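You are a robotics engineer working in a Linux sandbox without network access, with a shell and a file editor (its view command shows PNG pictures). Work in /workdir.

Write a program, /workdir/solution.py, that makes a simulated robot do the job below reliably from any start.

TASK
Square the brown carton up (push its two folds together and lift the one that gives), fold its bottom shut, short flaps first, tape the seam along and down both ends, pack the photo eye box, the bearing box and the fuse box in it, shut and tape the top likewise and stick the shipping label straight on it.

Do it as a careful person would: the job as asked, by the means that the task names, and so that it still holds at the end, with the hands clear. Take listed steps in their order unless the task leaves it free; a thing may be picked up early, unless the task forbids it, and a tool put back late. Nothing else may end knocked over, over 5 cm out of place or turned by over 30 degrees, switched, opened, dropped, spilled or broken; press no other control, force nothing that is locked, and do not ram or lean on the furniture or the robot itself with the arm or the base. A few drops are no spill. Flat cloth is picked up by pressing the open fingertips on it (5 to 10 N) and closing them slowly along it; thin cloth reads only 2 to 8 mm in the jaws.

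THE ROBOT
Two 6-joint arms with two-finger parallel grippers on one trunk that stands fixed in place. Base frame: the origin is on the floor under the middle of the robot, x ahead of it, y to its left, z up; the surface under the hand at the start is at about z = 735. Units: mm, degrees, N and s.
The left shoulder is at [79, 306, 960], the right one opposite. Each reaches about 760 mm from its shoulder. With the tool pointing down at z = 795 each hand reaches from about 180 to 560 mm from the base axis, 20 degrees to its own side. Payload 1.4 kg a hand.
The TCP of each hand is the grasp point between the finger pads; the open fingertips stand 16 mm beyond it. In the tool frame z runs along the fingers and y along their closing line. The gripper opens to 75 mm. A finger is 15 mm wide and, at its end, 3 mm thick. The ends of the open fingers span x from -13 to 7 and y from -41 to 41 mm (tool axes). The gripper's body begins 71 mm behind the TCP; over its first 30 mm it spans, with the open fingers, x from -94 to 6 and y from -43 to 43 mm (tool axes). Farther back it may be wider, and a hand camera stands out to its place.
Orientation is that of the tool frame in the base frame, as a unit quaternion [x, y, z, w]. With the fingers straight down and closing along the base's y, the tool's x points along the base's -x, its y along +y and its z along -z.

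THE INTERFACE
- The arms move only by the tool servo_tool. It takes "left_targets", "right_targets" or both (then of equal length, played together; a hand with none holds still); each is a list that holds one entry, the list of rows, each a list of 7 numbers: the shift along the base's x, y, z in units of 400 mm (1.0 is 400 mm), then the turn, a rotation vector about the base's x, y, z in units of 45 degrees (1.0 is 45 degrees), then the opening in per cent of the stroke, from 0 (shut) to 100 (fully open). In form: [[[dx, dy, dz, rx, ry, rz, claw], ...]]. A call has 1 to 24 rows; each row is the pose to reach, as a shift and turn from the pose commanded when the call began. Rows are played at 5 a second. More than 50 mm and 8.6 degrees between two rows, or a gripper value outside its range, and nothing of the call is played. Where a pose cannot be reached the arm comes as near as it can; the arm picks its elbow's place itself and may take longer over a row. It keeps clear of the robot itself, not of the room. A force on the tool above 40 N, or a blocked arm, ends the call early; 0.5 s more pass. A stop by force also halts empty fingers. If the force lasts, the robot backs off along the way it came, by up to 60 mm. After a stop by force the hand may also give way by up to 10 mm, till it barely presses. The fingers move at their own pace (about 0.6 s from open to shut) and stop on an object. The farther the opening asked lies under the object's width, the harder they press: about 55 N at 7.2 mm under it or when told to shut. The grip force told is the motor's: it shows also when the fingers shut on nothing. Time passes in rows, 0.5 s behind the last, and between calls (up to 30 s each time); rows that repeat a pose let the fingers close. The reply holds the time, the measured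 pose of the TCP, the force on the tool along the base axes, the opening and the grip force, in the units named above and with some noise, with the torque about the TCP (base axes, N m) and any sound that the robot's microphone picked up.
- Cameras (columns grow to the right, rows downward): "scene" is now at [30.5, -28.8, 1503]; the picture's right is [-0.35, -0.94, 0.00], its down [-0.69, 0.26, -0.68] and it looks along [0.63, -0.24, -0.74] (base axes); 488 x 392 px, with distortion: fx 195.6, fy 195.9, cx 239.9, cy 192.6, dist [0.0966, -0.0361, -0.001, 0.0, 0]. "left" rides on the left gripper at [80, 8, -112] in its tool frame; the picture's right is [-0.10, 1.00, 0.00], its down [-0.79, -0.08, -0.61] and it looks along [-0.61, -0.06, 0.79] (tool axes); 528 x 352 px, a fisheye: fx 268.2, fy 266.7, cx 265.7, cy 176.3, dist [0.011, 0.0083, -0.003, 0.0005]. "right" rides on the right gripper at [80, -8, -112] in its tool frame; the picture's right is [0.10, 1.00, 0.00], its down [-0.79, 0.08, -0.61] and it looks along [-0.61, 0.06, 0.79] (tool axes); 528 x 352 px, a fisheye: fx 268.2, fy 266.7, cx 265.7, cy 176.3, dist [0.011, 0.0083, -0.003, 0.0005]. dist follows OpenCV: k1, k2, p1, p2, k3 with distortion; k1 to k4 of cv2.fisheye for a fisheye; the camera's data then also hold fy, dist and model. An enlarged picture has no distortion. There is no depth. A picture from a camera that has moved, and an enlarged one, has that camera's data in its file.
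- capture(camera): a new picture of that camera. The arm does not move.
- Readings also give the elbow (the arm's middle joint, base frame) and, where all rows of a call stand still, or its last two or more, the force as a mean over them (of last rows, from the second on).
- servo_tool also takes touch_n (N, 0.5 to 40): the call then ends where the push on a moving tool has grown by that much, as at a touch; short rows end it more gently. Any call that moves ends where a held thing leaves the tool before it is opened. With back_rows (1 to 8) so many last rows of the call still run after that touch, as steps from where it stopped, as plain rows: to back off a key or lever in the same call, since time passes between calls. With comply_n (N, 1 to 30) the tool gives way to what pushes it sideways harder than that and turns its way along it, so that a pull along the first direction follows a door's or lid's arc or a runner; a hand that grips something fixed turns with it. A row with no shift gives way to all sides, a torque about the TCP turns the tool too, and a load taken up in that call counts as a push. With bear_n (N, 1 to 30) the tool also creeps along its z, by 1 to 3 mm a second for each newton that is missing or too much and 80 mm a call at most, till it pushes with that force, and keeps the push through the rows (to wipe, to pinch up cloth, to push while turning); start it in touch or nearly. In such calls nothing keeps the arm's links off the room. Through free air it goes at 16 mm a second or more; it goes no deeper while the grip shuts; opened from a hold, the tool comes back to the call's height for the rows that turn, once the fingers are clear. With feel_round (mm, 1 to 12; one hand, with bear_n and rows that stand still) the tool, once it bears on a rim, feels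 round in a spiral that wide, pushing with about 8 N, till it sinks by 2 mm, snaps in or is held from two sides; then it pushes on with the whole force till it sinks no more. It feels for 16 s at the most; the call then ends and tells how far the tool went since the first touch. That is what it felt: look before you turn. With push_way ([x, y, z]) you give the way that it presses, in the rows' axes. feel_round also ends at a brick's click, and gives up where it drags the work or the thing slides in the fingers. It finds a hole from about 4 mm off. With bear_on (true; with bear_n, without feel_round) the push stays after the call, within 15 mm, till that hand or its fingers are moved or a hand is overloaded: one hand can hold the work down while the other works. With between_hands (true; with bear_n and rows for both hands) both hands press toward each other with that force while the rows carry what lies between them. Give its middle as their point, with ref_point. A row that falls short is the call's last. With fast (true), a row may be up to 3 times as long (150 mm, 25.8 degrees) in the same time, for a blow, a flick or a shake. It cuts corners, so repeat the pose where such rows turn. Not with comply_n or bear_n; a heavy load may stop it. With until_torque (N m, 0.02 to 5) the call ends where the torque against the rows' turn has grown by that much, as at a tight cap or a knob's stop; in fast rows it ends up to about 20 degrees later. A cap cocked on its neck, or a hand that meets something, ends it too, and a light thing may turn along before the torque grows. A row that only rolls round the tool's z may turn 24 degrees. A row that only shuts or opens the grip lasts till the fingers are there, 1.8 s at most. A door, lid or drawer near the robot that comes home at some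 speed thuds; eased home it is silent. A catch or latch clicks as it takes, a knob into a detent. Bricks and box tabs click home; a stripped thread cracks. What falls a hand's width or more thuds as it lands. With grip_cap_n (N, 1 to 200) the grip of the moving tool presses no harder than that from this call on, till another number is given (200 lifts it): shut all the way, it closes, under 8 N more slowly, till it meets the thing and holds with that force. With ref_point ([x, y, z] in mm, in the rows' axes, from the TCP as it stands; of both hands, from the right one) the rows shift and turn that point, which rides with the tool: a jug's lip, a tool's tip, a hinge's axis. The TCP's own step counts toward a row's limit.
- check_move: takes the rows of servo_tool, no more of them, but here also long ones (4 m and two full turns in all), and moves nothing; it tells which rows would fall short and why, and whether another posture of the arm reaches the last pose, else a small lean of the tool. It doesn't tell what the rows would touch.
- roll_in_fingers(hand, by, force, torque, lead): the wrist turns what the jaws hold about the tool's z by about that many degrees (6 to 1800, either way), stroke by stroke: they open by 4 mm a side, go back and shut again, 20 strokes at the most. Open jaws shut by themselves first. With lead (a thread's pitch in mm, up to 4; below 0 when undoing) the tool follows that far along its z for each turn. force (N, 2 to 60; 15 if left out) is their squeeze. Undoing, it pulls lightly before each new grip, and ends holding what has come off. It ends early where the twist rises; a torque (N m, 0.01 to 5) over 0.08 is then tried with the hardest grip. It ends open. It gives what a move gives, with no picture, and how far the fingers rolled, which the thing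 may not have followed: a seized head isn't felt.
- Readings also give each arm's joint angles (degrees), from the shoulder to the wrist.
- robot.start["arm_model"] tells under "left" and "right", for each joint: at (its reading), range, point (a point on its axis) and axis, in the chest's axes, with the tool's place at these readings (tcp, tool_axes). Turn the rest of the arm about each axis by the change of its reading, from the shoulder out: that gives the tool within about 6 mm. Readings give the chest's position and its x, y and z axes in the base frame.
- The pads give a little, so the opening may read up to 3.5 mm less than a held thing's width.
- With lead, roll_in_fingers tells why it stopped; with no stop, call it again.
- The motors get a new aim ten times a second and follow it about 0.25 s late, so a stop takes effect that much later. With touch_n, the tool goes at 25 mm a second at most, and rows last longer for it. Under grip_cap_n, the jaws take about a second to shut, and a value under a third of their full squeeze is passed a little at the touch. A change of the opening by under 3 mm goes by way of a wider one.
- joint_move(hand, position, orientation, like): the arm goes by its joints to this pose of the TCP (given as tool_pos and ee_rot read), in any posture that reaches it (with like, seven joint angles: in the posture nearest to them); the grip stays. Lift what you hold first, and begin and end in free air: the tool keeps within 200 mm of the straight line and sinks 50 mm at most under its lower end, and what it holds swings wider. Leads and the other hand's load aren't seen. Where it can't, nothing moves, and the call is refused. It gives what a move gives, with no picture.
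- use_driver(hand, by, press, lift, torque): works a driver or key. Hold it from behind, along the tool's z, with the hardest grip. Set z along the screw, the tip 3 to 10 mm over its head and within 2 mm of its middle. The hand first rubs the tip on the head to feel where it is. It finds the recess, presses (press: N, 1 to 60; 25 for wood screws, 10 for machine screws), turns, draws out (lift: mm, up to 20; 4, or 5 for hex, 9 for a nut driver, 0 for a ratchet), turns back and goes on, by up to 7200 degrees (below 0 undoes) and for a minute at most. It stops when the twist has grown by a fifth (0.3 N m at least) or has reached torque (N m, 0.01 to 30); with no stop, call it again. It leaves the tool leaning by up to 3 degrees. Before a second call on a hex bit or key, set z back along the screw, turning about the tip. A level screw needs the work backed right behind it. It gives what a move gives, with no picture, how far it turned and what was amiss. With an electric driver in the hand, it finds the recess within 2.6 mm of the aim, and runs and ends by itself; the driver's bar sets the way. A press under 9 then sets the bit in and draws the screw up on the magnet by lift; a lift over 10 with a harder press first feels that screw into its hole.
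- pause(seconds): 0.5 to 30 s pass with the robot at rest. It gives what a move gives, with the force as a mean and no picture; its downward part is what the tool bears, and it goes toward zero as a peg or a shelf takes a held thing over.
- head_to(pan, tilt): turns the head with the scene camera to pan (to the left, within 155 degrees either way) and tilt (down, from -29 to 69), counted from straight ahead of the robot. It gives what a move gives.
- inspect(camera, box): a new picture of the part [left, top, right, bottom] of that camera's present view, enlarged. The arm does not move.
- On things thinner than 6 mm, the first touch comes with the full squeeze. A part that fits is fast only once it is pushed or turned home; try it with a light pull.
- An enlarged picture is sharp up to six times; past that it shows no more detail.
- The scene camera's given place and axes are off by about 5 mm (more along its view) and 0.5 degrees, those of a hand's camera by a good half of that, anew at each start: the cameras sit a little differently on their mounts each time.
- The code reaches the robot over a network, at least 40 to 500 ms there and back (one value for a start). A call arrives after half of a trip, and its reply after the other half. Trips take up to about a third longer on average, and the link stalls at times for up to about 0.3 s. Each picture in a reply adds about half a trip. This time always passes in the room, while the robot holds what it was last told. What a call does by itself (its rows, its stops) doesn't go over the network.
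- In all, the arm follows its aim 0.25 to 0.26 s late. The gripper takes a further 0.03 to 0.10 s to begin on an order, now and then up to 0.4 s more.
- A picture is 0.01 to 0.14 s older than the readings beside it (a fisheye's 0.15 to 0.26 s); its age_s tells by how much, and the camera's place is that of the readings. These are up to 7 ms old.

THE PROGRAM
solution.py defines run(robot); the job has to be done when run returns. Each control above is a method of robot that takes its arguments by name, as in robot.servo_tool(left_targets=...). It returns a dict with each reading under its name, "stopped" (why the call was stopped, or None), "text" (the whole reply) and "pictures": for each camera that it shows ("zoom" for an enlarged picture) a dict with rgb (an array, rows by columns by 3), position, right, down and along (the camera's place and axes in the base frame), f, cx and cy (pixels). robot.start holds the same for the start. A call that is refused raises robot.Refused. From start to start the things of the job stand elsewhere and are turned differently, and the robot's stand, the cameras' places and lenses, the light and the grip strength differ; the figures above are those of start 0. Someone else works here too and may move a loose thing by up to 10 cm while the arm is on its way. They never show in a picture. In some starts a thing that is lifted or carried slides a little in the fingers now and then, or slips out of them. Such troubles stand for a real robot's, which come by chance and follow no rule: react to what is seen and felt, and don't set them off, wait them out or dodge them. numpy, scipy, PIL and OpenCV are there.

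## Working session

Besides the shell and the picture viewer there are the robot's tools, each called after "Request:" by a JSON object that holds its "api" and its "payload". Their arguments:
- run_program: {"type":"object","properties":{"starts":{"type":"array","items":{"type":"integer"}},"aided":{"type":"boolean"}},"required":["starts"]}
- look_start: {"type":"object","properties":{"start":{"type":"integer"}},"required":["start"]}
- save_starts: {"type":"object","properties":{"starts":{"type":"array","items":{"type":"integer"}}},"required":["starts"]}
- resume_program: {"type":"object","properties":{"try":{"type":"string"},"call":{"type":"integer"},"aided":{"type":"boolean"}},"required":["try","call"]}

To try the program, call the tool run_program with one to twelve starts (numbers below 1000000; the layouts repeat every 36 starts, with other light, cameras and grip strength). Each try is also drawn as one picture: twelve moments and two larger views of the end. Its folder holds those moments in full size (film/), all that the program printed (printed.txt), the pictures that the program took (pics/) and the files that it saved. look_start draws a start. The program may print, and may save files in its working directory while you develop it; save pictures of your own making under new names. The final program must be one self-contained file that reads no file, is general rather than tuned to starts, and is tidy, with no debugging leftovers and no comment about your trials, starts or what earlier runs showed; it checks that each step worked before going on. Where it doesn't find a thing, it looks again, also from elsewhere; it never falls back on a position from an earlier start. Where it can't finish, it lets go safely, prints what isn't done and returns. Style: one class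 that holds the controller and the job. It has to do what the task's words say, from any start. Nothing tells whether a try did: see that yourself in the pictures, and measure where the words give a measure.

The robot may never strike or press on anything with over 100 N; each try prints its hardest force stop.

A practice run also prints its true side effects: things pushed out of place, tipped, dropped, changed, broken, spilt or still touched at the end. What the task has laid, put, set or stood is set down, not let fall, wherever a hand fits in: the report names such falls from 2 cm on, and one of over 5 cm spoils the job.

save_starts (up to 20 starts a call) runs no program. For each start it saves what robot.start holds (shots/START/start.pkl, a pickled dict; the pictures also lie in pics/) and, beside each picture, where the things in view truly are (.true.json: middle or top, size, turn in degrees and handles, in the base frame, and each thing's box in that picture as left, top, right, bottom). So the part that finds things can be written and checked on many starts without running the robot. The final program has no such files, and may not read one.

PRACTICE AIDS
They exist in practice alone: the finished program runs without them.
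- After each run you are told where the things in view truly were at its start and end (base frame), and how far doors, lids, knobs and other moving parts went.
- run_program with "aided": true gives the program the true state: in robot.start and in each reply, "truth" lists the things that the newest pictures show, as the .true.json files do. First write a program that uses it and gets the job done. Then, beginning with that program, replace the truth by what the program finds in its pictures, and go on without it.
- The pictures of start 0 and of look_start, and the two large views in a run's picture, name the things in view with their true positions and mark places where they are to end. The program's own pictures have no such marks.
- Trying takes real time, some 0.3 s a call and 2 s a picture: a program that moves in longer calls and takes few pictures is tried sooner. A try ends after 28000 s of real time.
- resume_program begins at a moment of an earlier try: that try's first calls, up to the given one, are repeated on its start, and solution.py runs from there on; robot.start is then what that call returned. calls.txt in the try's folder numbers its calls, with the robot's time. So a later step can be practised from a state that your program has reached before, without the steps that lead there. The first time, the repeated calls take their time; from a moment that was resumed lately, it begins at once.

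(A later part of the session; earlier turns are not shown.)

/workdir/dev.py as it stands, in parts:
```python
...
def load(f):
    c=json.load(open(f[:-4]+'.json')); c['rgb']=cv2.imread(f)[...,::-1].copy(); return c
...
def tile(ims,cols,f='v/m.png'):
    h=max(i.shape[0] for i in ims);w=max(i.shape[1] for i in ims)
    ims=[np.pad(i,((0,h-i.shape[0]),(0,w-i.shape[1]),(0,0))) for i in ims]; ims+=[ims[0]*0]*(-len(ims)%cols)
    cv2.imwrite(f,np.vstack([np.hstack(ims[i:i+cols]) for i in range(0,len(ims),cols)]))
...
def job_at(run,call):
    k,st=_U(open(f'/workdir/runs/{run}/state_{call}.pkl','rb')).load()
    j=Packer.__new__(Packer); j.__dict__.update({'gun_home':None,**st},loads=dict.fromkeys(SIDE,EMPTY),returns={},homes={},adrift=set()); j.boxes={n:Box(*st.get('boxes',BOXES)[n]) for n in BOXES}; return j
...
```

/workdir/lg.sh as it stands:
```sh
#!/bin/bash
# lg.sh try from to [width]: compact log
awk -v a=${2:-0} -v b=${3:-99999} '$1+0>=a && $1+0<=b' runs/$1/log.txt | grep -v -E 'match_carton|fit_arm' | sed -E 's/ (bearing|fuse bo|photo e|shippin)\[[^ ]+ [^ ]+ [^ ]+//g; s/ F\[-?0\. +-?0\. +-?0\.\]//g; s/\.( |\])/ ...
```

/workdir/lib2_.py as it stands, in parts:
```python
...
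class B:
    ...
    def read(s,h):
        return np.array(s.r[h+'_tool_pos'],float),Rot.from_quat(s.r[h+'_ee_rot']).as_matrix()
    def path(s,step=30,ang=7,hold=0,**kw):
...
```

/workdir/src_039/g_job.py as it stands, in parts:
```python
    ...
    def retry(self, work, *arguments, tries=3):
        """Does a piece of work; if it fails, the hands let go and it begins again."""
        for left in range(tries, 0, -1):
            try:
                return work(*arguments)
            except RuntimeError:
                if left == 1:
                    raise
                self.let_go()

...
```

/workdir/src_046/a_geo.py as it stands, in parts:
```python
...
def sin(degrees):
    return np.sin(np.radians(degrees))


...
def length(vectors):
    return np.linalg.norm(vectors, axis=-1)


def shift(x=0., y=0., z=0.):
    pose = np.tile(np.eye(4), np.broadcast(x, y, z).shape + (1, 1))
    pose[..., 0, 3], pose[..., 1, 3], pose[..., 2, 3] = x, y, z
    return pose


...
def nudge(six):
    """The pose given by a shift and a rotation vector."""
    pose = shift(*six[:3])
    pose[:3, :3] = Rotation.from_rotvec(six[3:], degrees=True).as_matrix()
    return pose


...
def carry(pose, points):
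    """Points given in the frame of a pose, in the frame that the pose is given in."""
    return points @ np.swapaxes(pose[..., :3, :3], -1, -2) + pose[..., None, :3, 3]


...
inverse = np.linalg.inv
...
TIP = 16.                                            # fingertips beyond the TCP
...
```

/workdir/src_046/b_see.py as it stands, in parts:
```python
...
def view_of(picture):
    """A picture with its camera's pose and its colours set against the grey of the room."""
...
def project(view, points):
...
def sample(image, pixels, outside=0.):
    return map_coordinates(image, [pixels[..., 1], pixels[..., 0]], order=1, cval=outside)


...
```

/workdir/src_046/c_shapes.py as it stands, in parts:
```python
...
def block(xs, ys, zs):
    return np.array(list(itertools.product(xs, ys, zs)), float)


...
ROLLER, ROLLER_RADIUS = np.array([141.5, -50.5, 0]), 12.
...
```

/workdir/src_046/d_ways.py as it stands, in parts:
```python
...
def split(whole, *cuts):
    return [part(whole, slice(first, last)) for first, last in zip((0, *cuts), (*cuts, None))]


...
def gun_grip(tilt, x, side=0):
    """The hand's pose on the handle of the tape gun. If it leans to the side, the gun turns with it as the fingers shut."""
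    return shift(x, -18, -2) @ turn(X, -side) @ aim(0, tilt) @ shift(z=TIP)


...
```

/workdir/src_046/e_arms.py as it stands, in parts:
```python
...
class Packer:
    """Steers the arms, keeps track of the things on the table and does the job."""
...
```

```bash
cd /workdir; for s in 27 26 19 11 3 34 41 43 45 50 59 36; do echo "== $s"; awk '/====/{step=$5} /let_go|STOP|REACH|REFUSED|HIGH|gun_slide/{print "  s" step, $0}' runs/046_start$s/log.txt | grep -v 'held thing left' | grep -v 'gun_slide: [012]$' | sed -E 's/ +/ /g; s/RuntimeError: //' | cut -c1-120; done
```

```text
== 27
 s3 139 316 35 STOP servo_tool stopped in row 8 (left hand): the force on the tool passed its limit at 40 N (the reading
 s3 141 318 35 let_go stopped in row 8 (left hand): the force on the tool passed its limit at 40 N (the readings are fro
 s3 166 412 54 STOP servo_tool stopped in row 7 (left hand): the force on the tool passed its limit at 40 N (the reading
 s6 250 666 70 gun_slide: 16
 s6 268 708 70 let_go the tape gun slipped
 s6 315 828 78 gun_slide: 16
 s6 337 880 79 gun_slide: 26
 s6 344 896 79 HIGH tape gun q [-54.7 47.5 82.8 26.9 14.6 -50.1] lag [ 0.1 0.3 -0.1 0.3 0.4 0.3] local [ -42.1 -524.1 23
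 s6 365 946 79 gun_slide: 11
 s6 374 971 79 let_go the tape gun slides in the fingers
 s6 413 1083 88 gun_slide: 22
 s6 436 1137 88 gun_slide: 12
 s6 459 1190 89 gun_slide: 15
 s6 468 1215 89 let_go the tape gun slides in the fingers
 s6 508 1330 97 gun_slide: 6
 s10 621 1568 117 let_go the bearing box is not in the fingers
 s13 743 1889 141 gun_slide: 10
 s13 797 2017 143 gun_slide: 39
 s13 805 2035 143 HIGH tape gun q [-54. 50.8 73.4 25.1 14.3 -44. ] lag [ 0.2 1.5 0.6 4.4 -0.9 0.4] local [ -58.3 -559.5 
 s13 809 2048 143 let_go the tape gun does not go down
 s13 820 2070 144 HIGH tape gun q [-54.1 52. 72.1 28. 13.9 -44.2] lag [ 0.2 1.1 0.3 2.3 -0.4 0.6] local [ -65.6 -553.4 3
 s13 846 2110 145 let_go not found: tape gun
 s13 855 2126 146 HIGH tape gun q [-54. 51.2 74. 27.4 13.7 -43.9] lag [ 0.2 1.1 0.1 2.2 -0.3 0.4] local [ -68. -548.6 34
 s13 886 2211 148 gun_slide: 17
 s13 909 2262 148 gun_slide: 11
 s13 910 2268 148 STOP servo_tool stopped in row 24 (right hand): the arm was blocked; the commanded pose is now the mea
 s13 912 2270 148 let_go stopped in row 24 (right hand): the arm was blocked; the commanded pose is now the measured one
== 26
 s6 202 534 40 gun_slide: 21
 s6 224 586 40 gun_slide: 14
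 s6 246 637 41 gun_slide: 21
 s6 255 660 41 let_go the tape gun slides in the fingers
 s6 285 747 45 gun_slide: 14
 s6 307 798 46 gun_slide: 15
 s6 329 849 46 gun_slide: 16
 s6 338 872 46 let_go the tape gun slides in the fingers
 s6 351 894 49 let_go the carton is not as it should be
 s6 363 911 52 let_go the carton is not as it should be
== 19
== 11
 s6 271 653 52 HIGH tape gun q [-42.4 58.2 63.7 48.3 17.9 -65. ] lag [ 0.1 0.1 0.5 0.3 -0.1 0.5] local [ 7.1 -511.1 26.6
 s10 353 864 75 HIGH bearing box q [-46.6 58.1 66.1 48.4 -23.8 -41.5] lag [-0.2 1.8 0.6 1.5 -0.9 -0.1] local [-23.8 -40.
 s13 439 1115 87 gun_slide: 8
 s13 446 1131 87 HIGH tape gun q [-41.6 62.6 54.8 53.1 18. -65.1] lag [-0.1 0.2 0.2 0.2 -0.2 0.3] local [ -12.7 -503.4 2
== 3
 s2 82 141 7 let_go the bearing box is not in the fingers
 s3 153 271 22 let_go the right hand has no way there
 s6 278 653 59 let_go the tape does not run
 s6 307 737 64 let_go the hand did not get round the tape gun
 s6 337 833 73 let_go the hand did not get round the tape gun
 s6 374 944 82 gun_slide: 12
 s6 381 959 82 HIGH tape gun q [-42.3 58.5 62.8 46.8 17.6 -56.8] lag [ 0.2 1.1 -0.1 1.7 -0.9 0.5] local [ -33.5 -577. 35
 s6 394 991 83 let_go the hand did not get round the tape gun
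== 34
 s10 407 933 79 HIGH bearing box q [ 6.7 60. 59.5 67.2 -11.4 13.3] lag [ 0.2 2. 1.5 2.4 -0.4 -0.2] local [ -5.3 -27.6 44
 s11 484 1079 90 HIGH fuse box q [ 5.8 41.1 95.4 14.2 -10.7 1. ] lag [0.1 2.6 0.7 0.5 0.5 0.4] local [ 59.5 -31.1 43.1 -
 s13 563 1300 100 let_go the tape does not run
 s13 607 1426 105 gun_slide: 59
 s13 614 1441 105 HIGH tape gun q [-37.8 64.3 55.6 25.4 20.4 -25.7] lag [ 0.1 -0.3 -0.2 -0.3 0.7 0.2] local [ 90.5 -473.
== 41
 s6 184 461 45 gun_slide: 5
 s9 253 609 51 HIGH photo eye box q [-54. 54.3 69.3 62.3 10.5 109.3] lag [0.3 1.5 0.5 0.8 0.1 0.1] local [ 9.3 18.9 45.7
 s13 365 887 64 gun_slide: 5
== 43
 s6 224 541 51 gun_slide: 6
 s6 239 563 51 let_go the tape does not stick
 s6 249 587 51 HIGH tape gun q [-48.1 53.1 74.3 38.5 17.3 -47.9] lag [ 0. 0.3 -0.1 -0.2 0.4 0.5] local [-142.8 -623.3 24
 s6 275 628 53 let_go not found: tape gun
 s6 285 645 53 HIGH tape gun q [-48. 52.8 72.2 37. 18.5 -47.4] lag [ 0.2 1.1 0.9 1.7 -0.8 0.3] local [-136.2 -632.7 39.4
 s6 327 748 58 let_go the tape does not run
 s6 371 876 68 gun_slide: 4
 s6 386 898 68 let_go the tape does not stick
 s6 397 924 68 HIGH tape gun q [-47.4 59.9 61.3 43.3 16.5 -44.7] lag [ 0.1 0.4 -1. 0.9 0.5 0.3] local [-116. -630.2 23.6
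== 45
 s6 191 495 45 let_go the hand did not get round the tape gun
 s13 390 1065 82 let_go the hand did not get round the tape gun
 s13 410 1133 85 let_go the hand did not get round the tape gun
== 50
== 59
 s9 281 655 56 let_go the hand did not get round the photo eye box
 s10 327 738 57 HIGH bearing box q [-37.7 57.6 68.3 47.4 -26.7 -45.3] lag [-0.2 1.1 0.7 1.3 -1.2 -0.3] local [-25.1 -39.
 s11 360 820 66 HIGH fuse box q [-52.2 46. 91.6 22.1 13.4 105. ] lag [ 0.2 2.7 0.6 -1.1 -1.6 -0.2] local [ 41.6 -34.8 44
== 36
 s6 248 553 53 REACH left hand out of reach, approached as far as the arm can: row 4 (row 4: the arm would meet the othe
 s6 249 554 53 let_go a pose was out of reach
 s13 534 1231 102 let_go the tape does not run
 s13 553 1282 105 let_go the long flaps do not shut
 s13 591 1376 108 let_go the tape does not run
 s13 618 1455 112 let_go the long flaps do not shut
```

```bash
cd /workdir && cat >> dev.py <<'EOF'
def pic_at(run,call):
    """the picture of this capture or inspect call"""
    calls=[int(l.split()[0]) for l in open(f'/workdir/runs/{run}/calls.txt') if 'inspect' in l or 'capture' in l]
    fs=[f for f in sorted(glob.glob(f'/workdir/runs/{run}/pics/*.png')) if not os.path.basename(f).startswith('000')]
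    return fs[calls.index(call)]
def caps(run,a,b,kind='capture'):
    return [int(l.split()[0]) for l in open(f'/workdir/runs/{run}/calls.txt') if kind in l and a<=int(l.split()[0])<=b]
EOF
./lg.sh 046_start26 176 226 190; ls runs/046_start26/pics | sed -n '1,6p'; grep -E '^ *(19[0-9]|20[0-3]) ' runs/046_start26/calls.txt | cut -c1-100; for s in 27 26 19 11 3 34 41 43 45 50 59 36; do echo $s $(grep -o 'gun_slide.*' runs/046_start$s/log.txt | cut -d' ' -f2) '|' $(grep -o 'gun grip.*' runs/046_start$s/log.txt | sed -E 's/.*tilt //; s/ cost /:/' | uniq); done
```

```text
 176 460 36 l [442 -85 861] e[2 1 2] F[-0 -7 0] w48 | r [431 -243 861] e[-0 -2 -1] F[0 7 0] w48
 177 464 36 l [445 -36 931] e[-0 0 -3] w48 | r [427 -292 931] e[-1 1 -1] w48
 180 470 37 measure: 0 [438.8 -165.3 -4.3] Bw=93 brown c[461, -95, 861]y176t90 lbf=93 lw=87 rbf=93 rw=87
 183 482 40 l [445 -77 967] e[0 1 4] w0 | r [432 -253 967] e[0 1 -1] w0
 185 488 40 l [440 -143 917] e[1 3 -3] F[-0 -0 -7] w0 | r [437 -187 917] e[-0 -1 -2] F[0 0 -7] w0
 188 506 40 l [394 -162 915] e[-3 7 4] F[0 0 -15] w41
 189 508 40 r [433 -243 994] e[-1 -1 0] w0
 189 508 40 gun grip [-37.3 -18 -16.9] tilt 21 cost 0.6
 191 513 40 r [385 -695 847] e[2 1 3] w52
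 193 514 40 confirm: [2 -0.5 0.1]
 194 517 40 r [386 -695 747] e[2 -1 3] w52
 195 519 40 r [386 -695 747] e[1 -1 2] w22
 197 522 40 r [386 -695 847] e[1 1 -4] w22
 200 533 40 r [567 -158 1035] e[-0 -1 2] w22
 202 534 40 gun_slide: 21
 205 545 40 r [386 -695 847] e[1 0 3] w22
 206 546 40 r [386 -695 847] e[1 0 3] w22
 206 546 40 trim: [0 0 0] left [0.6 -0.1 2.9]
 207 549 40 r [386 -695 747] e[-1 -1 4] F[0 0 -2] w22
 208 551 40 r [386 -695 747] e[0 -2 4] w52
 209 553 40 r [386 -695 847] e[-1 -0 -4] w52
 211 558 40 refind: tape gun [413.9 -668.3 15.7] true ([604.0, -181.0, 1006.0], -2.0, 91)
 211 558 40 gun grip [-37.3 -18 -16.9] tilt 21 cost 0.5
 213 564 40 r [383 -696 847] e[-1 -2 2] w52
 215 566 40 confirm: [3.6 0.4 0.2]
 216 568 40 r [385 -695 747] e[-2 -1 4] w52
 217 571 40 r [385 -695 747] e[-2 -1 -1] w22
 219 574 40 r [385 -695 847] e[-1 -0 -3] w22
 222 584 40 r [567 -158 1035] e[-2 -0 6] w22
 224 586 40 gun_slide: 14
000_left.json
000_left.png
000_right.json
000_right.png
000_scene.json
000_scene.png
190 511.9 s servo_tool
191 513.0 s servo_tool
192 514.2 s pause
193 514.4 s capture
194 517.0 s servo_tool
195 519.1 s servo_tool
196 519.3 s capture
197 522.2 s servo_tool
198 527.8 s servo_tool
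199 530.8 s servo_tool
200 532.7 s servo_tool
201 534.0 s pause
202 534.2 s capture
203 539.8 s servo_tool
27 16 16 26 11 22 12 15 6 10 39 17 11 | 21:0.0 27:0.0 21:0.0 21:0.1
26 21 14 21 14 15 16 | 21:0.6 21:0.5 21:0.4 21:0.3 21:0.5
19 2 1 | 21:0.0
11 2 8 0 | 33:10.2 21:0.0 21:1.1 21:2.1
3 0 12 | 33:11.2 21:0.1 27:0.1 21:0.1 21:2.0
34 1 0 59 0 | 33:5.3 27:5.3 33:5.3 33:7.8
41 5 5 | 21:0.0
43 6 0 4 | 21:0.0 21:0.1
45 0 0 | 21:0.0
50 1 0 | 21:0.0
59 1 1 | 21:0.0
36 1 1 1 2 | 21:0.0
```

```bash
cd /workdir && cat > g2.py <<'EOF'
from dev import *
import re
ims=[]
for s,n in ((26,202),(27,337),(27,797),(34,607),(3,374),(43,224)):
    run=f'046_start{s}'; c=caps(run,n-16,n)[-2:]
    for k in c: ims.append(cv2.imread(pic_at(run,k))[:,130:400])
tile(ims,6)
EOF
python g2.py; grep -h -o 'right_gripper_force[^,]*' runs/046_start26/printed.txt | head -2
```

```text
(no output)
```

View /workdir/v/m.png

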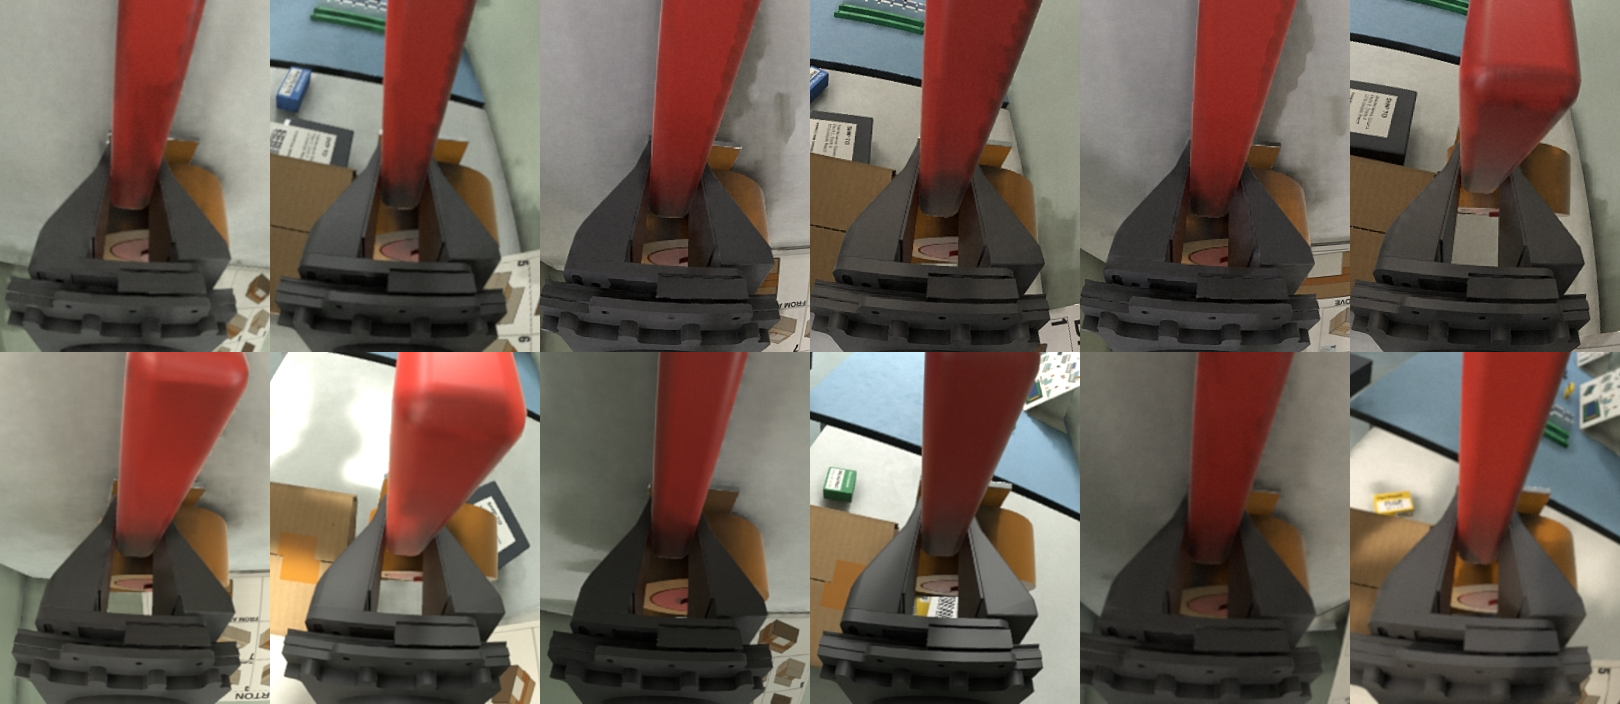

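```bash
cd /workdir && cat > g1.py <<'EOF'
from dev import *
import re
pairs_=[]
for s in (27,26,19,11,3,34,41,43,45,50,59,36):
    run=f'046_start{s}'
    for l in open(f'runs/{run}/log.txt'):
        if 'gun_slide' in l:
            n=int(l.split()[0]); a,b=caps(run,n-16,n)[-2:]
            pairs_.append((f'{s}/{n}',view_of(load(pic_at(run,a))),view_of(load(pic_at(run,b)))))
x,y=0,0
def feat(view,kind):
    c=view['chroma']; L=np.log(view['light'])
    if kind==0: return c.imag.astype(np.float32)
    if kind==1: return np.diff(L,axis=0).astype(np.float32)
    if kind==2: g=np.diff(L,axis=0); return (g/(abs(g)+.03)).astype(np.float32)
    if kind==3: g=cv2.Laplacian(cv2.GaussianBlur(L,(0,0),1),cv2.CV_32F); return (g/(abs(g)+.01)).astype(np.float32)
rows=[]
for name,a,b in pairs_:
    mount=shift(80,-8,-128)
    # camera is fixed to the hand: use nominal pixel
    j=Packer.__new__(Packer)
    x,y=int(a['cx']-6),int(a['cy']+34)
    o=name.ljust(7)
    for kind in (0,1,2,3):
        T=feat(a,kind)[y-20:y+46,x-14:x+14]
        s=cv2.matchTemplate(feat(b,kind)[y-90:y+76,x-17:x+17],T,cv2.TM_CCOEFF_NORMED).max(1)
        o+=f'{s.argmax()-70:4d} {s.max():.2f} {s[68:73].max():5.2f}|'
    print(o)
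    rows.append(np.hstack([np.clip(v['rgb'][y-60:y+60,x-20:x+20,::-1]*1.6,0,255).astype(np.uint8) for v in (a,b)]+[np.zeros((120,8,3),np.uint8)]))
tile([cv2.resize(r,None,fx=1.5,fy=1.5) for r in rows],12)
EOF
python g1.py
```

```text
27/250   -7 0.86  0.80|   0 0.94  0.94|   0 0.61  0.61|   0 0.65  0.65|
27/315  -11 0.90  0.79|   3 0.60  0.41|   3 0.35  0.24|   2 0.40  0.40|
27/337  -16 0.87  0.60|  -2 0.50  0.50|  -1 0.24  0.24|  -1 0.26  0.26|
27/365  -10 0.84  0.73|   0 0.93  0.93|   0 0.60  0.60|   0 0.62  0.62|
27/413  -11 0.77  0.66|  -2 0.65  0.65|  -2 0.44  0.44|  -2 0.41  0.41|
27/436  -11 0.78  0.64|  -2 0.54  0.54|  -2 0.44  0.44|  -2 0.42  0.42|
27/459   -9 0.85  0.84|   0 0.92  0.92|   0 0.56  0.56|   0 0.59  0.59|
27/508   -6 0.66  0.66|   1 0.60  0.60|   1 0.46  0.46|   1 0.43  0.43|
27/743  -10 0.81  0.70|   0 0.91  0.91|   0 0.61  0.61|   0 0.63  0.63|
27/797  -41 0.80  0.27| -32 0.22  0.02| -25 0.22 -0.02|  -6 0.22  0.07|
27/886   -9 0.78  0.71|   0 0.90  0.90|   0 0.58  0.58|   0 0.61  0.61|
27/909  -11 0.74  0.61|  -1 0.63  0.63|  -1 0.39  0.39|  -1 0.42  0.42|
26/202  -20 0.81  0.53|   0 0.89  0.89|   0 0.68  0.68|   0 0.66  0.66|
26/224  -14 0.85  0.80|   0 0.93  0.93|   0 0.68  0.68|   0 0.70  0.70|
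26/246  -19 0.88  0.66|   0 0.85  0.85|   0 0.64  0.64|   0 0.69  0.69|
26/285  -10 0.86  0.81|   0 0.86  0.86|   0 0.69  0.69|   0 0.72  0.72|
26/307  -14 0.89  0.62|   0 0.86  0.86|   0 0.67  0.67|   0 0.66  0.66|
26/329  -15 0.87  0.67|   0 0.86  0.86|   0 0.67  0.67|   0 0.71  0.71|
19/242    2 0.88  0.88|   0 0.67  0.67|   0 0.39  0.39|   0 0.41  0.41|
19/455    1 0.92  0.92|   0 0.77  0.77|   0 0.50  0.50|   0 0.48  0.48|
11/242   -2 0.82  0.82|   0 0.93  0.93|   0 0.81  0.81|   0 0.82  0.82|
11/439   -8 0.81  0.59|  -2 0.58  0.58|  -4 0.34  0.32|  -1 0.29  0.29|
11/468   -1 0.83  0.83|   2 0.81  0.81|   2 0.63  0.63|   2 0.59  0.59|
3/268     0 0.90  0.90|   0 0.93  0.93|   0 0.73  0.73|   0 0.78  0.78|
3/374   -12 0.67  0.46|  -5 0.34  0.14| -31 0.20  0.08|  -4 0.28  0.09|
34/255    1 0.64  0.64|   1 0.92  0.92|   1 0.74  0.74|   1 0.67  0.67|
34/554    0 0.64  0.64|   0 0.97  0.97|   0 0.85  0.85|   0 0.75  0.75|
34/607   -7 0.58  0.48|  -4 0.62  0.40|  -4 0.30  0.20|  -3 0.32  0.22|
34/635    0 0.65  0.65|   0 0.92  0.92|   0 0.72  0.72|   0 0.68  0.68|
41/184   -5 0.86  0.85|   0 0.78  0.78|   0 0.50  0.50|   0 0.55  0.55|
41/365  -12 0.80  0.76|   0 0.82  0.82|   0 0.45  0.45|   0 0.54  0.54|
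43/224   -5 0.85  0.83|  -1 0.63  0.63|  -2 0.42  0.42|  -2 0.37  0.37|
43/317    0 0.88  0.88|   0 0.89  0.89|   0 0.66  0.66|   0 0.62  0.62|
43/371   -4 0.83  0.82|  -1 0.58  0.58|  -2 0.41  0.41|  -2 0.35  0.35|
45/219    0 0.88  0.88|   0 0.87  0.87|   0 0.61  0.61|   0 0.61  0.61|
45/437    0 0.75  0.75|   0 0.90  0.90|   0 0.60  0.60|   0 0.64  0.64|
50/180    0 0.78  0.78|   0 0.89  0.89|   0 0.61  0.61|   0 0.58  0.58|
50/367   -1 0.80  0.80|   0 0.89  0.89|   0 0.62  0.62|   0 0.66  0.66|
59/221   -1 0.85  0.85|   0 0.77  0.77|   0 0.54  0.54|   0 0.52  0.52|
59/492   -1 0.85  0.85|   0 0.86  0.86|   0 0.51  0.51|   0 0.55  0.55|
36/240   -1 0.96  0.96|   0 0.89  0.89|   0 0.71  0.71|   0 0.72  0.72|
36/293   -1 0.95  0.95|   0 0.87  0.87|   0 0.70  0.70|   0 0.72  0.72|
36/525   -1 0.91  0.91|   0 0.88  0.88|   0 0.67  0.67|   0 0.68  0.68|
36/582   -2 0.89  0.89|   0 0.88  0.88|   0 0.69  0.69|   0 0.74  0.74|
```

View /workdir/v/m.png

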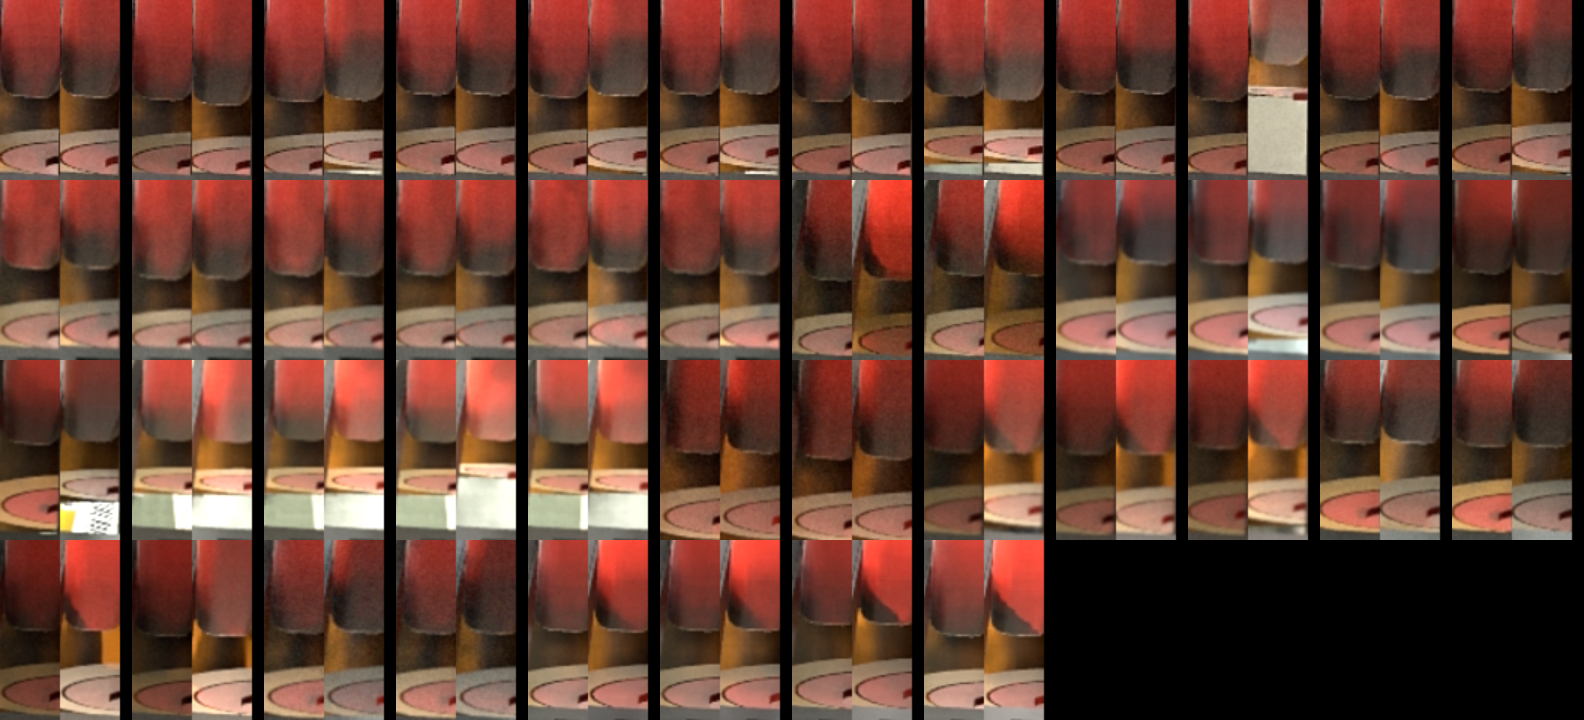

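```bash
cd /workdir && ./lg.sh 046_start43 218 250 150 | grep -v '^ *[0-9]* [0-9]* [0-9]* r \['; cat > g2.py <<'EOF'
from dev import *
ims=[]
for s,n in ((43,224),(43,317),(43,371),(45,219),(27,508),(3,268)):
    run=f'046_start{s}'; k=caps(run,n,n+12,'inspect')[0]
    ims.append(cv2.resize(cv2.imread(pic_at(run,k)),(520,418)))
tile(ims,3)
EOF
python g2.py
```

```text
 224 541 51 gun_slide: 6
 225 542 51 trim: [0 0 0] left [-0.2 1.8 2 ]
 227 545 51 roll: roller [122 0 167] e[2 -4 -3] turn [-1 0 -1] Bw=92 bbf=90 brown c[362, 50, 861]y-165t90 fbf=90 ftf=-5 lbf=94 lw=88 rbf=95 rw=88
 229 547 51 roll: roller [122 0 167] e[3 -4 -1] turn [-1 -0 -0] Bw=92 bbf=90 brown c[362, 50, 861]y-165t90 fbf=90 ftf=-5 lbf=94 lw=88 rbf=95 rw=88
 230 550 51 trim: [0 0 0] left [-1 -2.1 4.1]
 232 553 51 roll: roller [122 0 167] e[-1 -3 -3] turn [-0 1 -1] Bw=92 bbf=90 brown c[361, 50, 861]y-165t90 fbf=90 ftf=-4 lbf=94 lw=88 rbf=95 rw=88
 234 555 51 roll: roller [122 0 167] e[3 -4 -5] turn [-1 -0 -1] Bw=92 bbf=90 brown c[361, 50, 861]y-164t90 fbf=90 ftf=-4 lbf=94 lw=88 rbf=95 rw=88
 235 558 51 trim: [0 0 0] left [-0.3 -1.9 2.8]
 237 561 51 roll: roller [122 0 167] e[-6 -2 -6] turn [-0 2 -1] Bw=92 bbf=90 brown c[361, 51, 861]y-164t90 fbf=90 ftf=-4 lbf=94 lw=88 rbf=95 rw=88
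 239 563 51 roll: roller [122 0 167] e[4 -3 -2] turn [-0 -1 -1] Bw=92 bbf=90 brown c[361, 51, 861]y-164t90 fbf=90 ftf=-4 lbf=94 lw=88 rbf=95 rw=88
 239 563 51 let_go RuntimeError: the tape does not stick
 240 566 51 l [332 -26 981] e[-1 0 -4] w53
 246 584 51 trim: [0 0 0] left [-0.2 -1.1 1.7]
 249 587 51 HIGH tape gun q [-48.1 53.1 74.3 38.5 17.3 -47.9] lag [0 0.3 -0.1 -0.2 0.4 0.5] local [-142.8 -623.3 24.3 -3.4 -21.7 -12.1] brown c[362, 5
```

View /workdir/v/m.png

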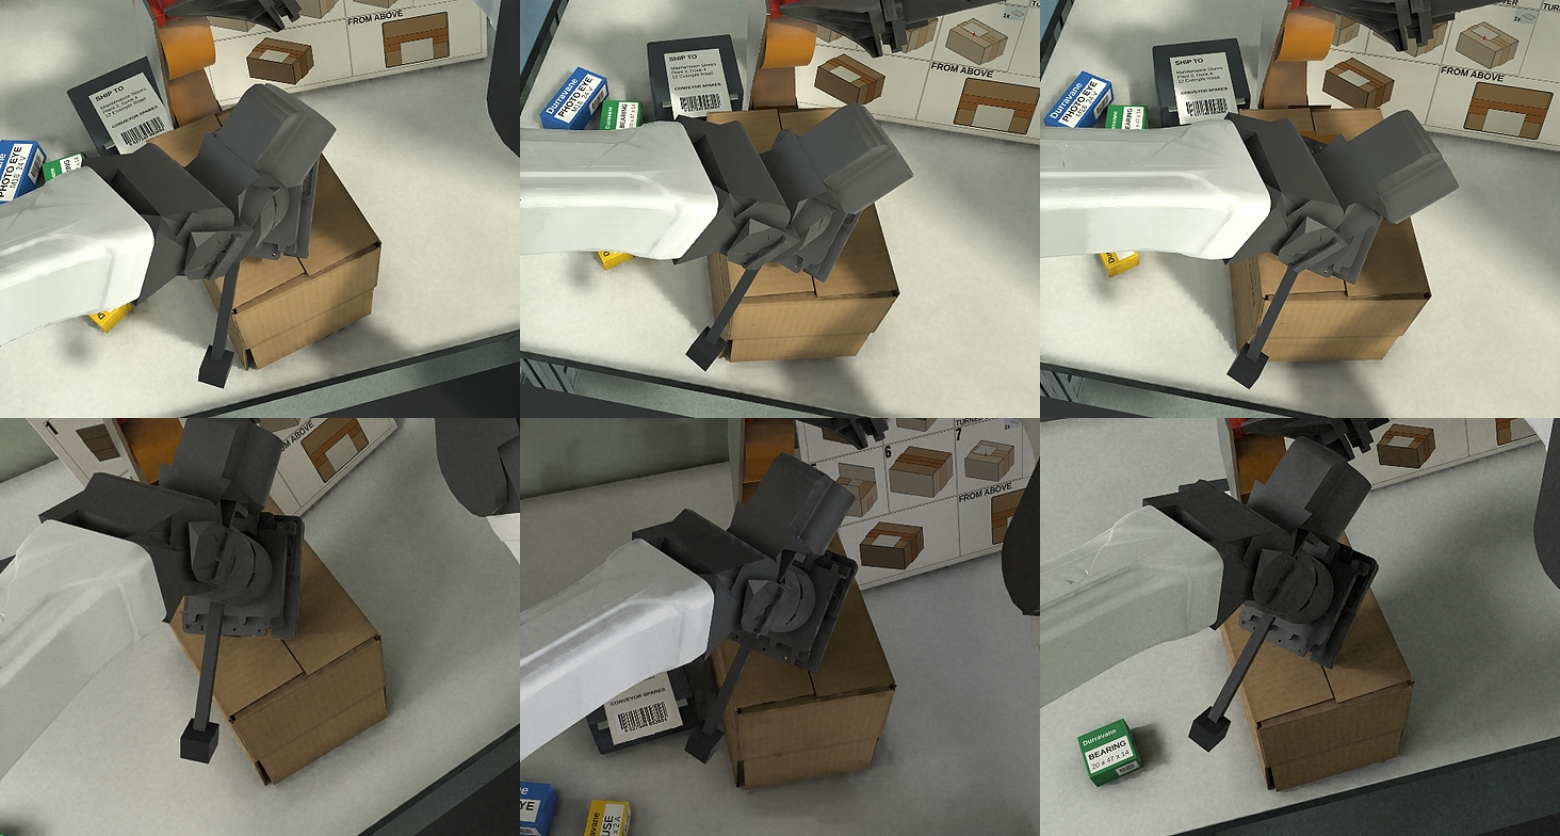

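```bash
cd /workdir && cat > g3.py <<'EOF'
from dev import *
import re
def cases():
    for s in (27,26,19,11,3,34,41,43,45,50,59,36):
        run=f'046_start{s}'; log=open(f'runs/{run}/log.txt').read().split('\n')
        st=[int(l.split()[0]) for l in log if '==== 6' in l][0]; j=job_at(run,st); cam=j.mounts['right']@nudge(j.errors['right'][9:])
        for l in log:
            if 'gun grip' in l: tilt=float(re.findall(r'tilt (-?\d+)',l)[0]); x=round(float(re.findall(r'\[\s*(-?[\d.]+)',l)[0])-TIP*sin(tilt))
            if 'gun_slide' in l:
                n=int(l.split()[0]); a,b=caps(run,n-16,n)[-2:]
                yield f'{s}/{n}',tilt,x,cam,view_of(load(pic_at(run,a))),view_of(load(pic_at(run,b)))
    for f,g in (('19/gun_209','19/gun_254'),('3/gun_197','3/gun_223'),('32/gun_423','32/gun_447')):
        (a,gun),(b,_)=(pickle.load(open(f'runs/045_start{k}.pkl','rb')) for k in (f,g))
        yield f,21,-43,inverse(gun@gun_grip(21,-43))@a['pose'],a,b
def seat(before,now,cam,tilt,x):
    def pixels(grips,points): return project(dict(before,pose=cam),carry(inverse(grips),points))
    def bands(view):
        light=np.log(view['light']); rise=cv2.Sobel(light,cv2.CV_32F,0,1)/4
        return rise/(abs(rise)+.06)
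    grip=gun_grip(tilt,x)
    face=block(np.arange(-16,96,1.5),np.arange(-30,4,1.5),[24.4]); end=block(np.arange(-36,-17,1.),np.arange(-26,-9,1.5),[15])
    points=np.vstack([face,end]); local=carry(inverse(grip@cam),points); px=pixels(grip,points)
    mid=project(dict(before,pose=cam),np.array([-27,0,-23.]))
    keep=(abs(px[:,0]-mid[0]-2)<15)&(px[:,1]<mid[1]+LOW); points,px=points[keep],px[keep]
    a=sample(bands(before),px); a-=a.mean()
    grid=block(np.arange(-6,32,1.),np.arange(-4,22,1.),[0])
    grips=np.array([shift(z=dz)@gun_grip(tilt+p,x) for p,dz,_ in grid])
    b=sample(bands(now),pixels(grips,points)); b-=b.mean(-1,keepdims=True)
    s=b@a/length(b)/length(a)
    k=s.argmax(); zero=s[(grid[:,0]==0)&(grid[:,1]==0)][0]
    lat=carry(grips[k]@inverse(grip),ROLLER[None])[0]-ROLLER
    return f'pitch {grid[k,0]:3.0f} dz {grid[k,1]:3.0f} score {s[k]:.2f} zero {zero:5.2f} lateral {lat[2]:3.0f}'
if __name__=='__main__':
  LOW=50
  out=[f'{name:8.8s}t{tilt:.0f} '+seat(a,b,cam,tilt,x) for name,tilt,x,cam,a,b in cases()]
  for i in range(0,len(out),2): print(' | '.join(out[i:i+2]))
EOF
python g3.py
```

```text
27/250  t21 pitch   0 dz   0 score 0.82 zero  0.82 lateral  -0 | 27/315  t21 pitch   1 dz  -2 score 0.67 zero  0.26 lateral   1
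27/337  t21 pitch   4 dz  -1 score 0.68 zero -0.09 lateral  12 | 27/365  t21 pitch   0 dz   0 score 0.81 zero  0.81 lateral  -0
27/413  t21 pitch   2 dz   0 score 0.77 zero  0.05 lateral   6 | 27/436  t21 pitch   3 dz   0 score 0.71 zero  0.08 lateral  10
27/459  t21 pitch   0 dz   0 score 0.79 zero  0.79 lateral  -0 | 27/508  t27 pitch   1 dz  -2 score 0.79 zero  0.63 lateral   1
27/743  t21 pitch   0 dz   0 score 0.87 zero  0.87 lateral  -0 | 27/797  t21 pitch  17 dz   4 score 0.38 zero -0.07 lateral  58
27/886  t21 pitch   0 dz   0 score 0.81 zero  0.81 lateral  -0 | 27/909  t21 pitch   2 dz   0 score 0.78 zero  0.22 lateral   6
26/202  t21 pitch   0 dz   0 score 0.91 zero  0.91 lateral  -0 | 26/224  t21 pitch   0 dz   0 score 0.88 zero  0.88 lateral  -0
26/246  t21 pitch   0 dz   0 score 0.86 zero  0.86 lateral  -0 | 26/285  t21 pitch   0 dz   0 score 0.89 zero  0.89 lateral  -0
26/307  t21 pitch   0 dz   0 score 0.85 zero  0.85 lateral  -0 | 26/329  t21 pitch   0 dz   0 score 0.89 zero  0.89 lateral  -0
19/242  t21 pitch   0 dz   0 score 0.79 zero  0.79 lateral  -0 | 19/455  t21 pitch   0 dz   0 score 0.81 zero  0.81 lateral  -0
11/242  t21 pitch   0 dz   0 score 0.91 zero  0.91 lateral  -0 | 11/439  t21 pitch   5 dz   0 score 0.73 zero  0.10 lateral  16
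11/468  t21 pitch   2 dz  -2 score 0.89 zero  0.55 lateral   4 | 3/268   t21 pitch   0 dz   0 score 0.83 zero  0.83 lateral  -0
3/374   t21 pitch  10 dz   1 score 0.57 zero -0.02 lateral  33 | 34/255  t33 pitch   0 dz   0 score 0.78 zero  0.78 lateral   0
34/554  t33 pitch   0 dz   0 score 0.92 zero  0.92 lateral   0 | 34/607  t33 pitch   5 dz   1 score 0.62 zero  0.09 lateral  17
34/635  t33 pitch   1 dz  -1 score 0.82 zero  0.81 lateral   2 | 41/184  t21 pitch   0 dz   0 score 0.81 zero  0.81 lateral  -0
41/365  t21 pitch   0 dz   0 score 0.87 zero  0.87 lateral  -0 | 43/224  t21 pitch   4 dz  -1 score 0.85 zero  0.21 lateral  12
43/317  t21 pitch   0 dz   0 score 0.89 zero  0.89 lateral  -0 | 43/371  t21 pitch   4 dz  -1 score 0.77 zero  0.18 lateral  12
45/219  t21 pitch   0 dz   0 score 0.78 zero  0.78 lateral  -0 | 45/437  t21 pitch   0 dz   0 score 0.86 zero  0.86 lateral  -0
50/180  t21 pitch   0 dz   0 score 0.85 zero  0.85 lateral  -0 | 50/367  t21 pitch   0 dz   0 score 0.90 zero  0.90 lateral  -0
59/221  t21 pitch   0 dz   0 score 0.86 zero  0.86 lateral  -0 | 59/492  t21 pitch   0 dz   0 score 0.85 zero  0.85 lateral  -0
36/240  t21 pitch   0 dz   0 score 0.89 zero  0.89 lateral  -0 | 36/293  t21 pitch   0 dz   0 score 0.87 zero  0.87 lateral  -0
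36/525  t21 pitch   0 dz   0 score 0.79 zero  0.79 lateral  -0 | 36/582  t21 pitch   0 dz   0 score 0.82 zero  0.82 lateral  -0
19/gun_2t21 pitch  10 dz   1 score 0.31 zero -0.13 lateral  33 | 3/gun_19t21 pitch   0 dz   0 score 0.79 zero  0.79 lateral  -0
32/gun_4t21 pitch   1 dz  -1 score 0.82 zero  0.81 lateral   2
```

```bash
cd /workdir && cat > t1.py <<'EOF'
import re,sys
for s in sys.argv[2].split(','):
    out=None
    for l in open(f'runs/{sys.argv[1]}_start{s}/log.txt'):
        if 'gun_slide' in l or 'gun_seat' in l:
            if out and 'e' in out: print(out)
            out=f'{s}/{l.split()[0]}'.ljust(7); heard=''
        elif out is not None:
            if 'heard' in l: heard+=''.join(w[0] for w in re.findall('rip|snap',l))
            elif 'roll: roller' in l:
                e=re.findall(r' e\[([^\]]*)\]',l)[0].replace('.','').split(); e=[str(int(v)) for v in e]
                out+=' e'+','.join(e)+':'+heard; heard=''
            elif 'let_go' in l: out+=' !'+l.split('Error: ')[-1].strip()[:24]; print(out); out=None
            elif 'tape_cover' in l: out+=' cover'+l.split(':')[-1][:5]; print(out); out=None
EOF
python t1.py 046 27,19,11,3,34,41,43,45,50,59,36 | grep ' e'
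```

```text
27/508  e1,0,3:r e-7,1,-1: e3,-2,-2:r e-1,2,-1:rrrr e4,-5,1:r e4,-4,3:r e3,-2,-2:s cover 1.0
19/242  e-3,0,-1:r e-7,0,-3: e3,-2,-3:r e-3,2,0:rrrr e5,-2,5:r e5,-2,5:r e4,-4,-2: e2,-3,-2:s cover 1.0
19/455  e1,1,-3:rsrr e-9,1,-6: e-1,-2,-6:r e-4,1,-2:rrrr e-5,2,0:r e-3,2,2:r e-5,3,0:s cover 1.0
11/242  e3,-1,-3:r e-9,0,-5: e0,-1,-5:r e0,-1,2:rrrrr e2,-2,2:r e2,-3,0:r e2,-1,-1:s cover 1.0
11/468  e4,0,-4:rsr e-8,1,-3: e2,0,-2:r e-1,0,-1:rrrrr e-1,-2,0:r e0,-2,-1:r e-1,-2,-2:s cover 1.0
3/268   e3,-2,-3:r e-6,0,-3:r e2,-1,-1:sr e-1,2,4: !the tape does not run
34/255  e2,-3,0:r e-5,1,-2: e3,-2,-1:r e-1,0,1:rrrr e5,-4,4:r e5,-5,2:r e4,-5,-2:s cover 1.0
34/554  e5,2,-2:rr e-10,2,-6: e-2,-1,-6:sr e0,-1,4:r !the tape does not run
34/635  e5,2,4:rr e-9,2,-5: e-1,-2,-5:r e-4,3,-2:rrrr e-3,2,2:r e-2,3,0:r e-4,2,-1:s cover 1.0
41/184  e3,-2,2:r e-7,0,-6: e-1,-3,-5:r e0,-2,1:rrrr e9,-6,5:r e8,-6,4:r e10,-6,1: e7,-4,-1:s cover 1.0
41/365  e4,2,0:rr e-9,2,-6: e-5,-1,-7:r e-1,1,0:rrrrr e0,-1,2:r e1,-2,-1:r e0,-1,-1:s cover 1.0
43/224  e2,-4,-3: e3,-4,-1: e-1,-3,-3: e3,-4,-5: e-6,-2,-6: e4,-3,-2: !the tape does not stick
43/317  e6,-5,-1:r e-8,1,-3: e5,-3,-3:sr e-1,0,5:r !the tape does not run
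43/371  e6,-4,0: e7,-4,-2: e3,-4,-3: e5,-6,1: e-3,-4,-6: e4,-4,1: !the tape does not stick
45/219  e3,0,0:r e-8,0,-6: e1,-2,-5:r e-1,0,1:rrrrr e6,-4,3:r e6,-3,3:r e6,-4,0:s cover 1.0
45/437  e3,2,0:rr e-10,1,-6: e-5,-1,-7:r e-1,1,1:rrrr e-1,-1,0:r e-2,-1,0:r e-2,-2,0:s cover 1.0
50/180  e4,-1,4:r e-7,1,-6: e0,-3,-5:r e-1,1,1:rrrr e10,-5,7:r e9,-5,4:r e9,-6,1: e8,-5,0:s cover 1.0
50/367  e5,2,0:rr e-7,2,-8: e-1,-2,-7:r e-2,2,0:rrrrr e0,0,1:r e0,-1,0:r e0,-1,0:s cover 1.0
59/221  e4,-2,-1:r e-8,1,-6: e2,-3,-5:r e-1,0,1:rrrrr e6,-5,4:r e6,-4,3:r e6,-6,-1:s cover 1.0
59/492  e6,1,-5:rsrr e-9,1,-3: e-1,-2,-7:r e-1,0,-1:rrrr e2,-3,-1:r e2,-3,-3:r e2,-5,-1:s cover 1.0
36/240  e2,-4,1:r e-5,2,1: e-1,-1,0:r !a pose was out of reach
36/293  e6,-1,2:r e-3,0,1: e-1,-1,0:r e-2,0,-1:rrrr e6,-5,2:r e7,-5,1:r e6,-4,-1:s cover 1.0
36/525  e9,3,7:rr e-6,2,-3: e-2,1,-3:sr e-1,-1,0:r !the tape does not run
36/582  e9,2,3:rr e-5,3,0: e0,1,-1:sr e-1,0,4:rs !the tape does not run
```

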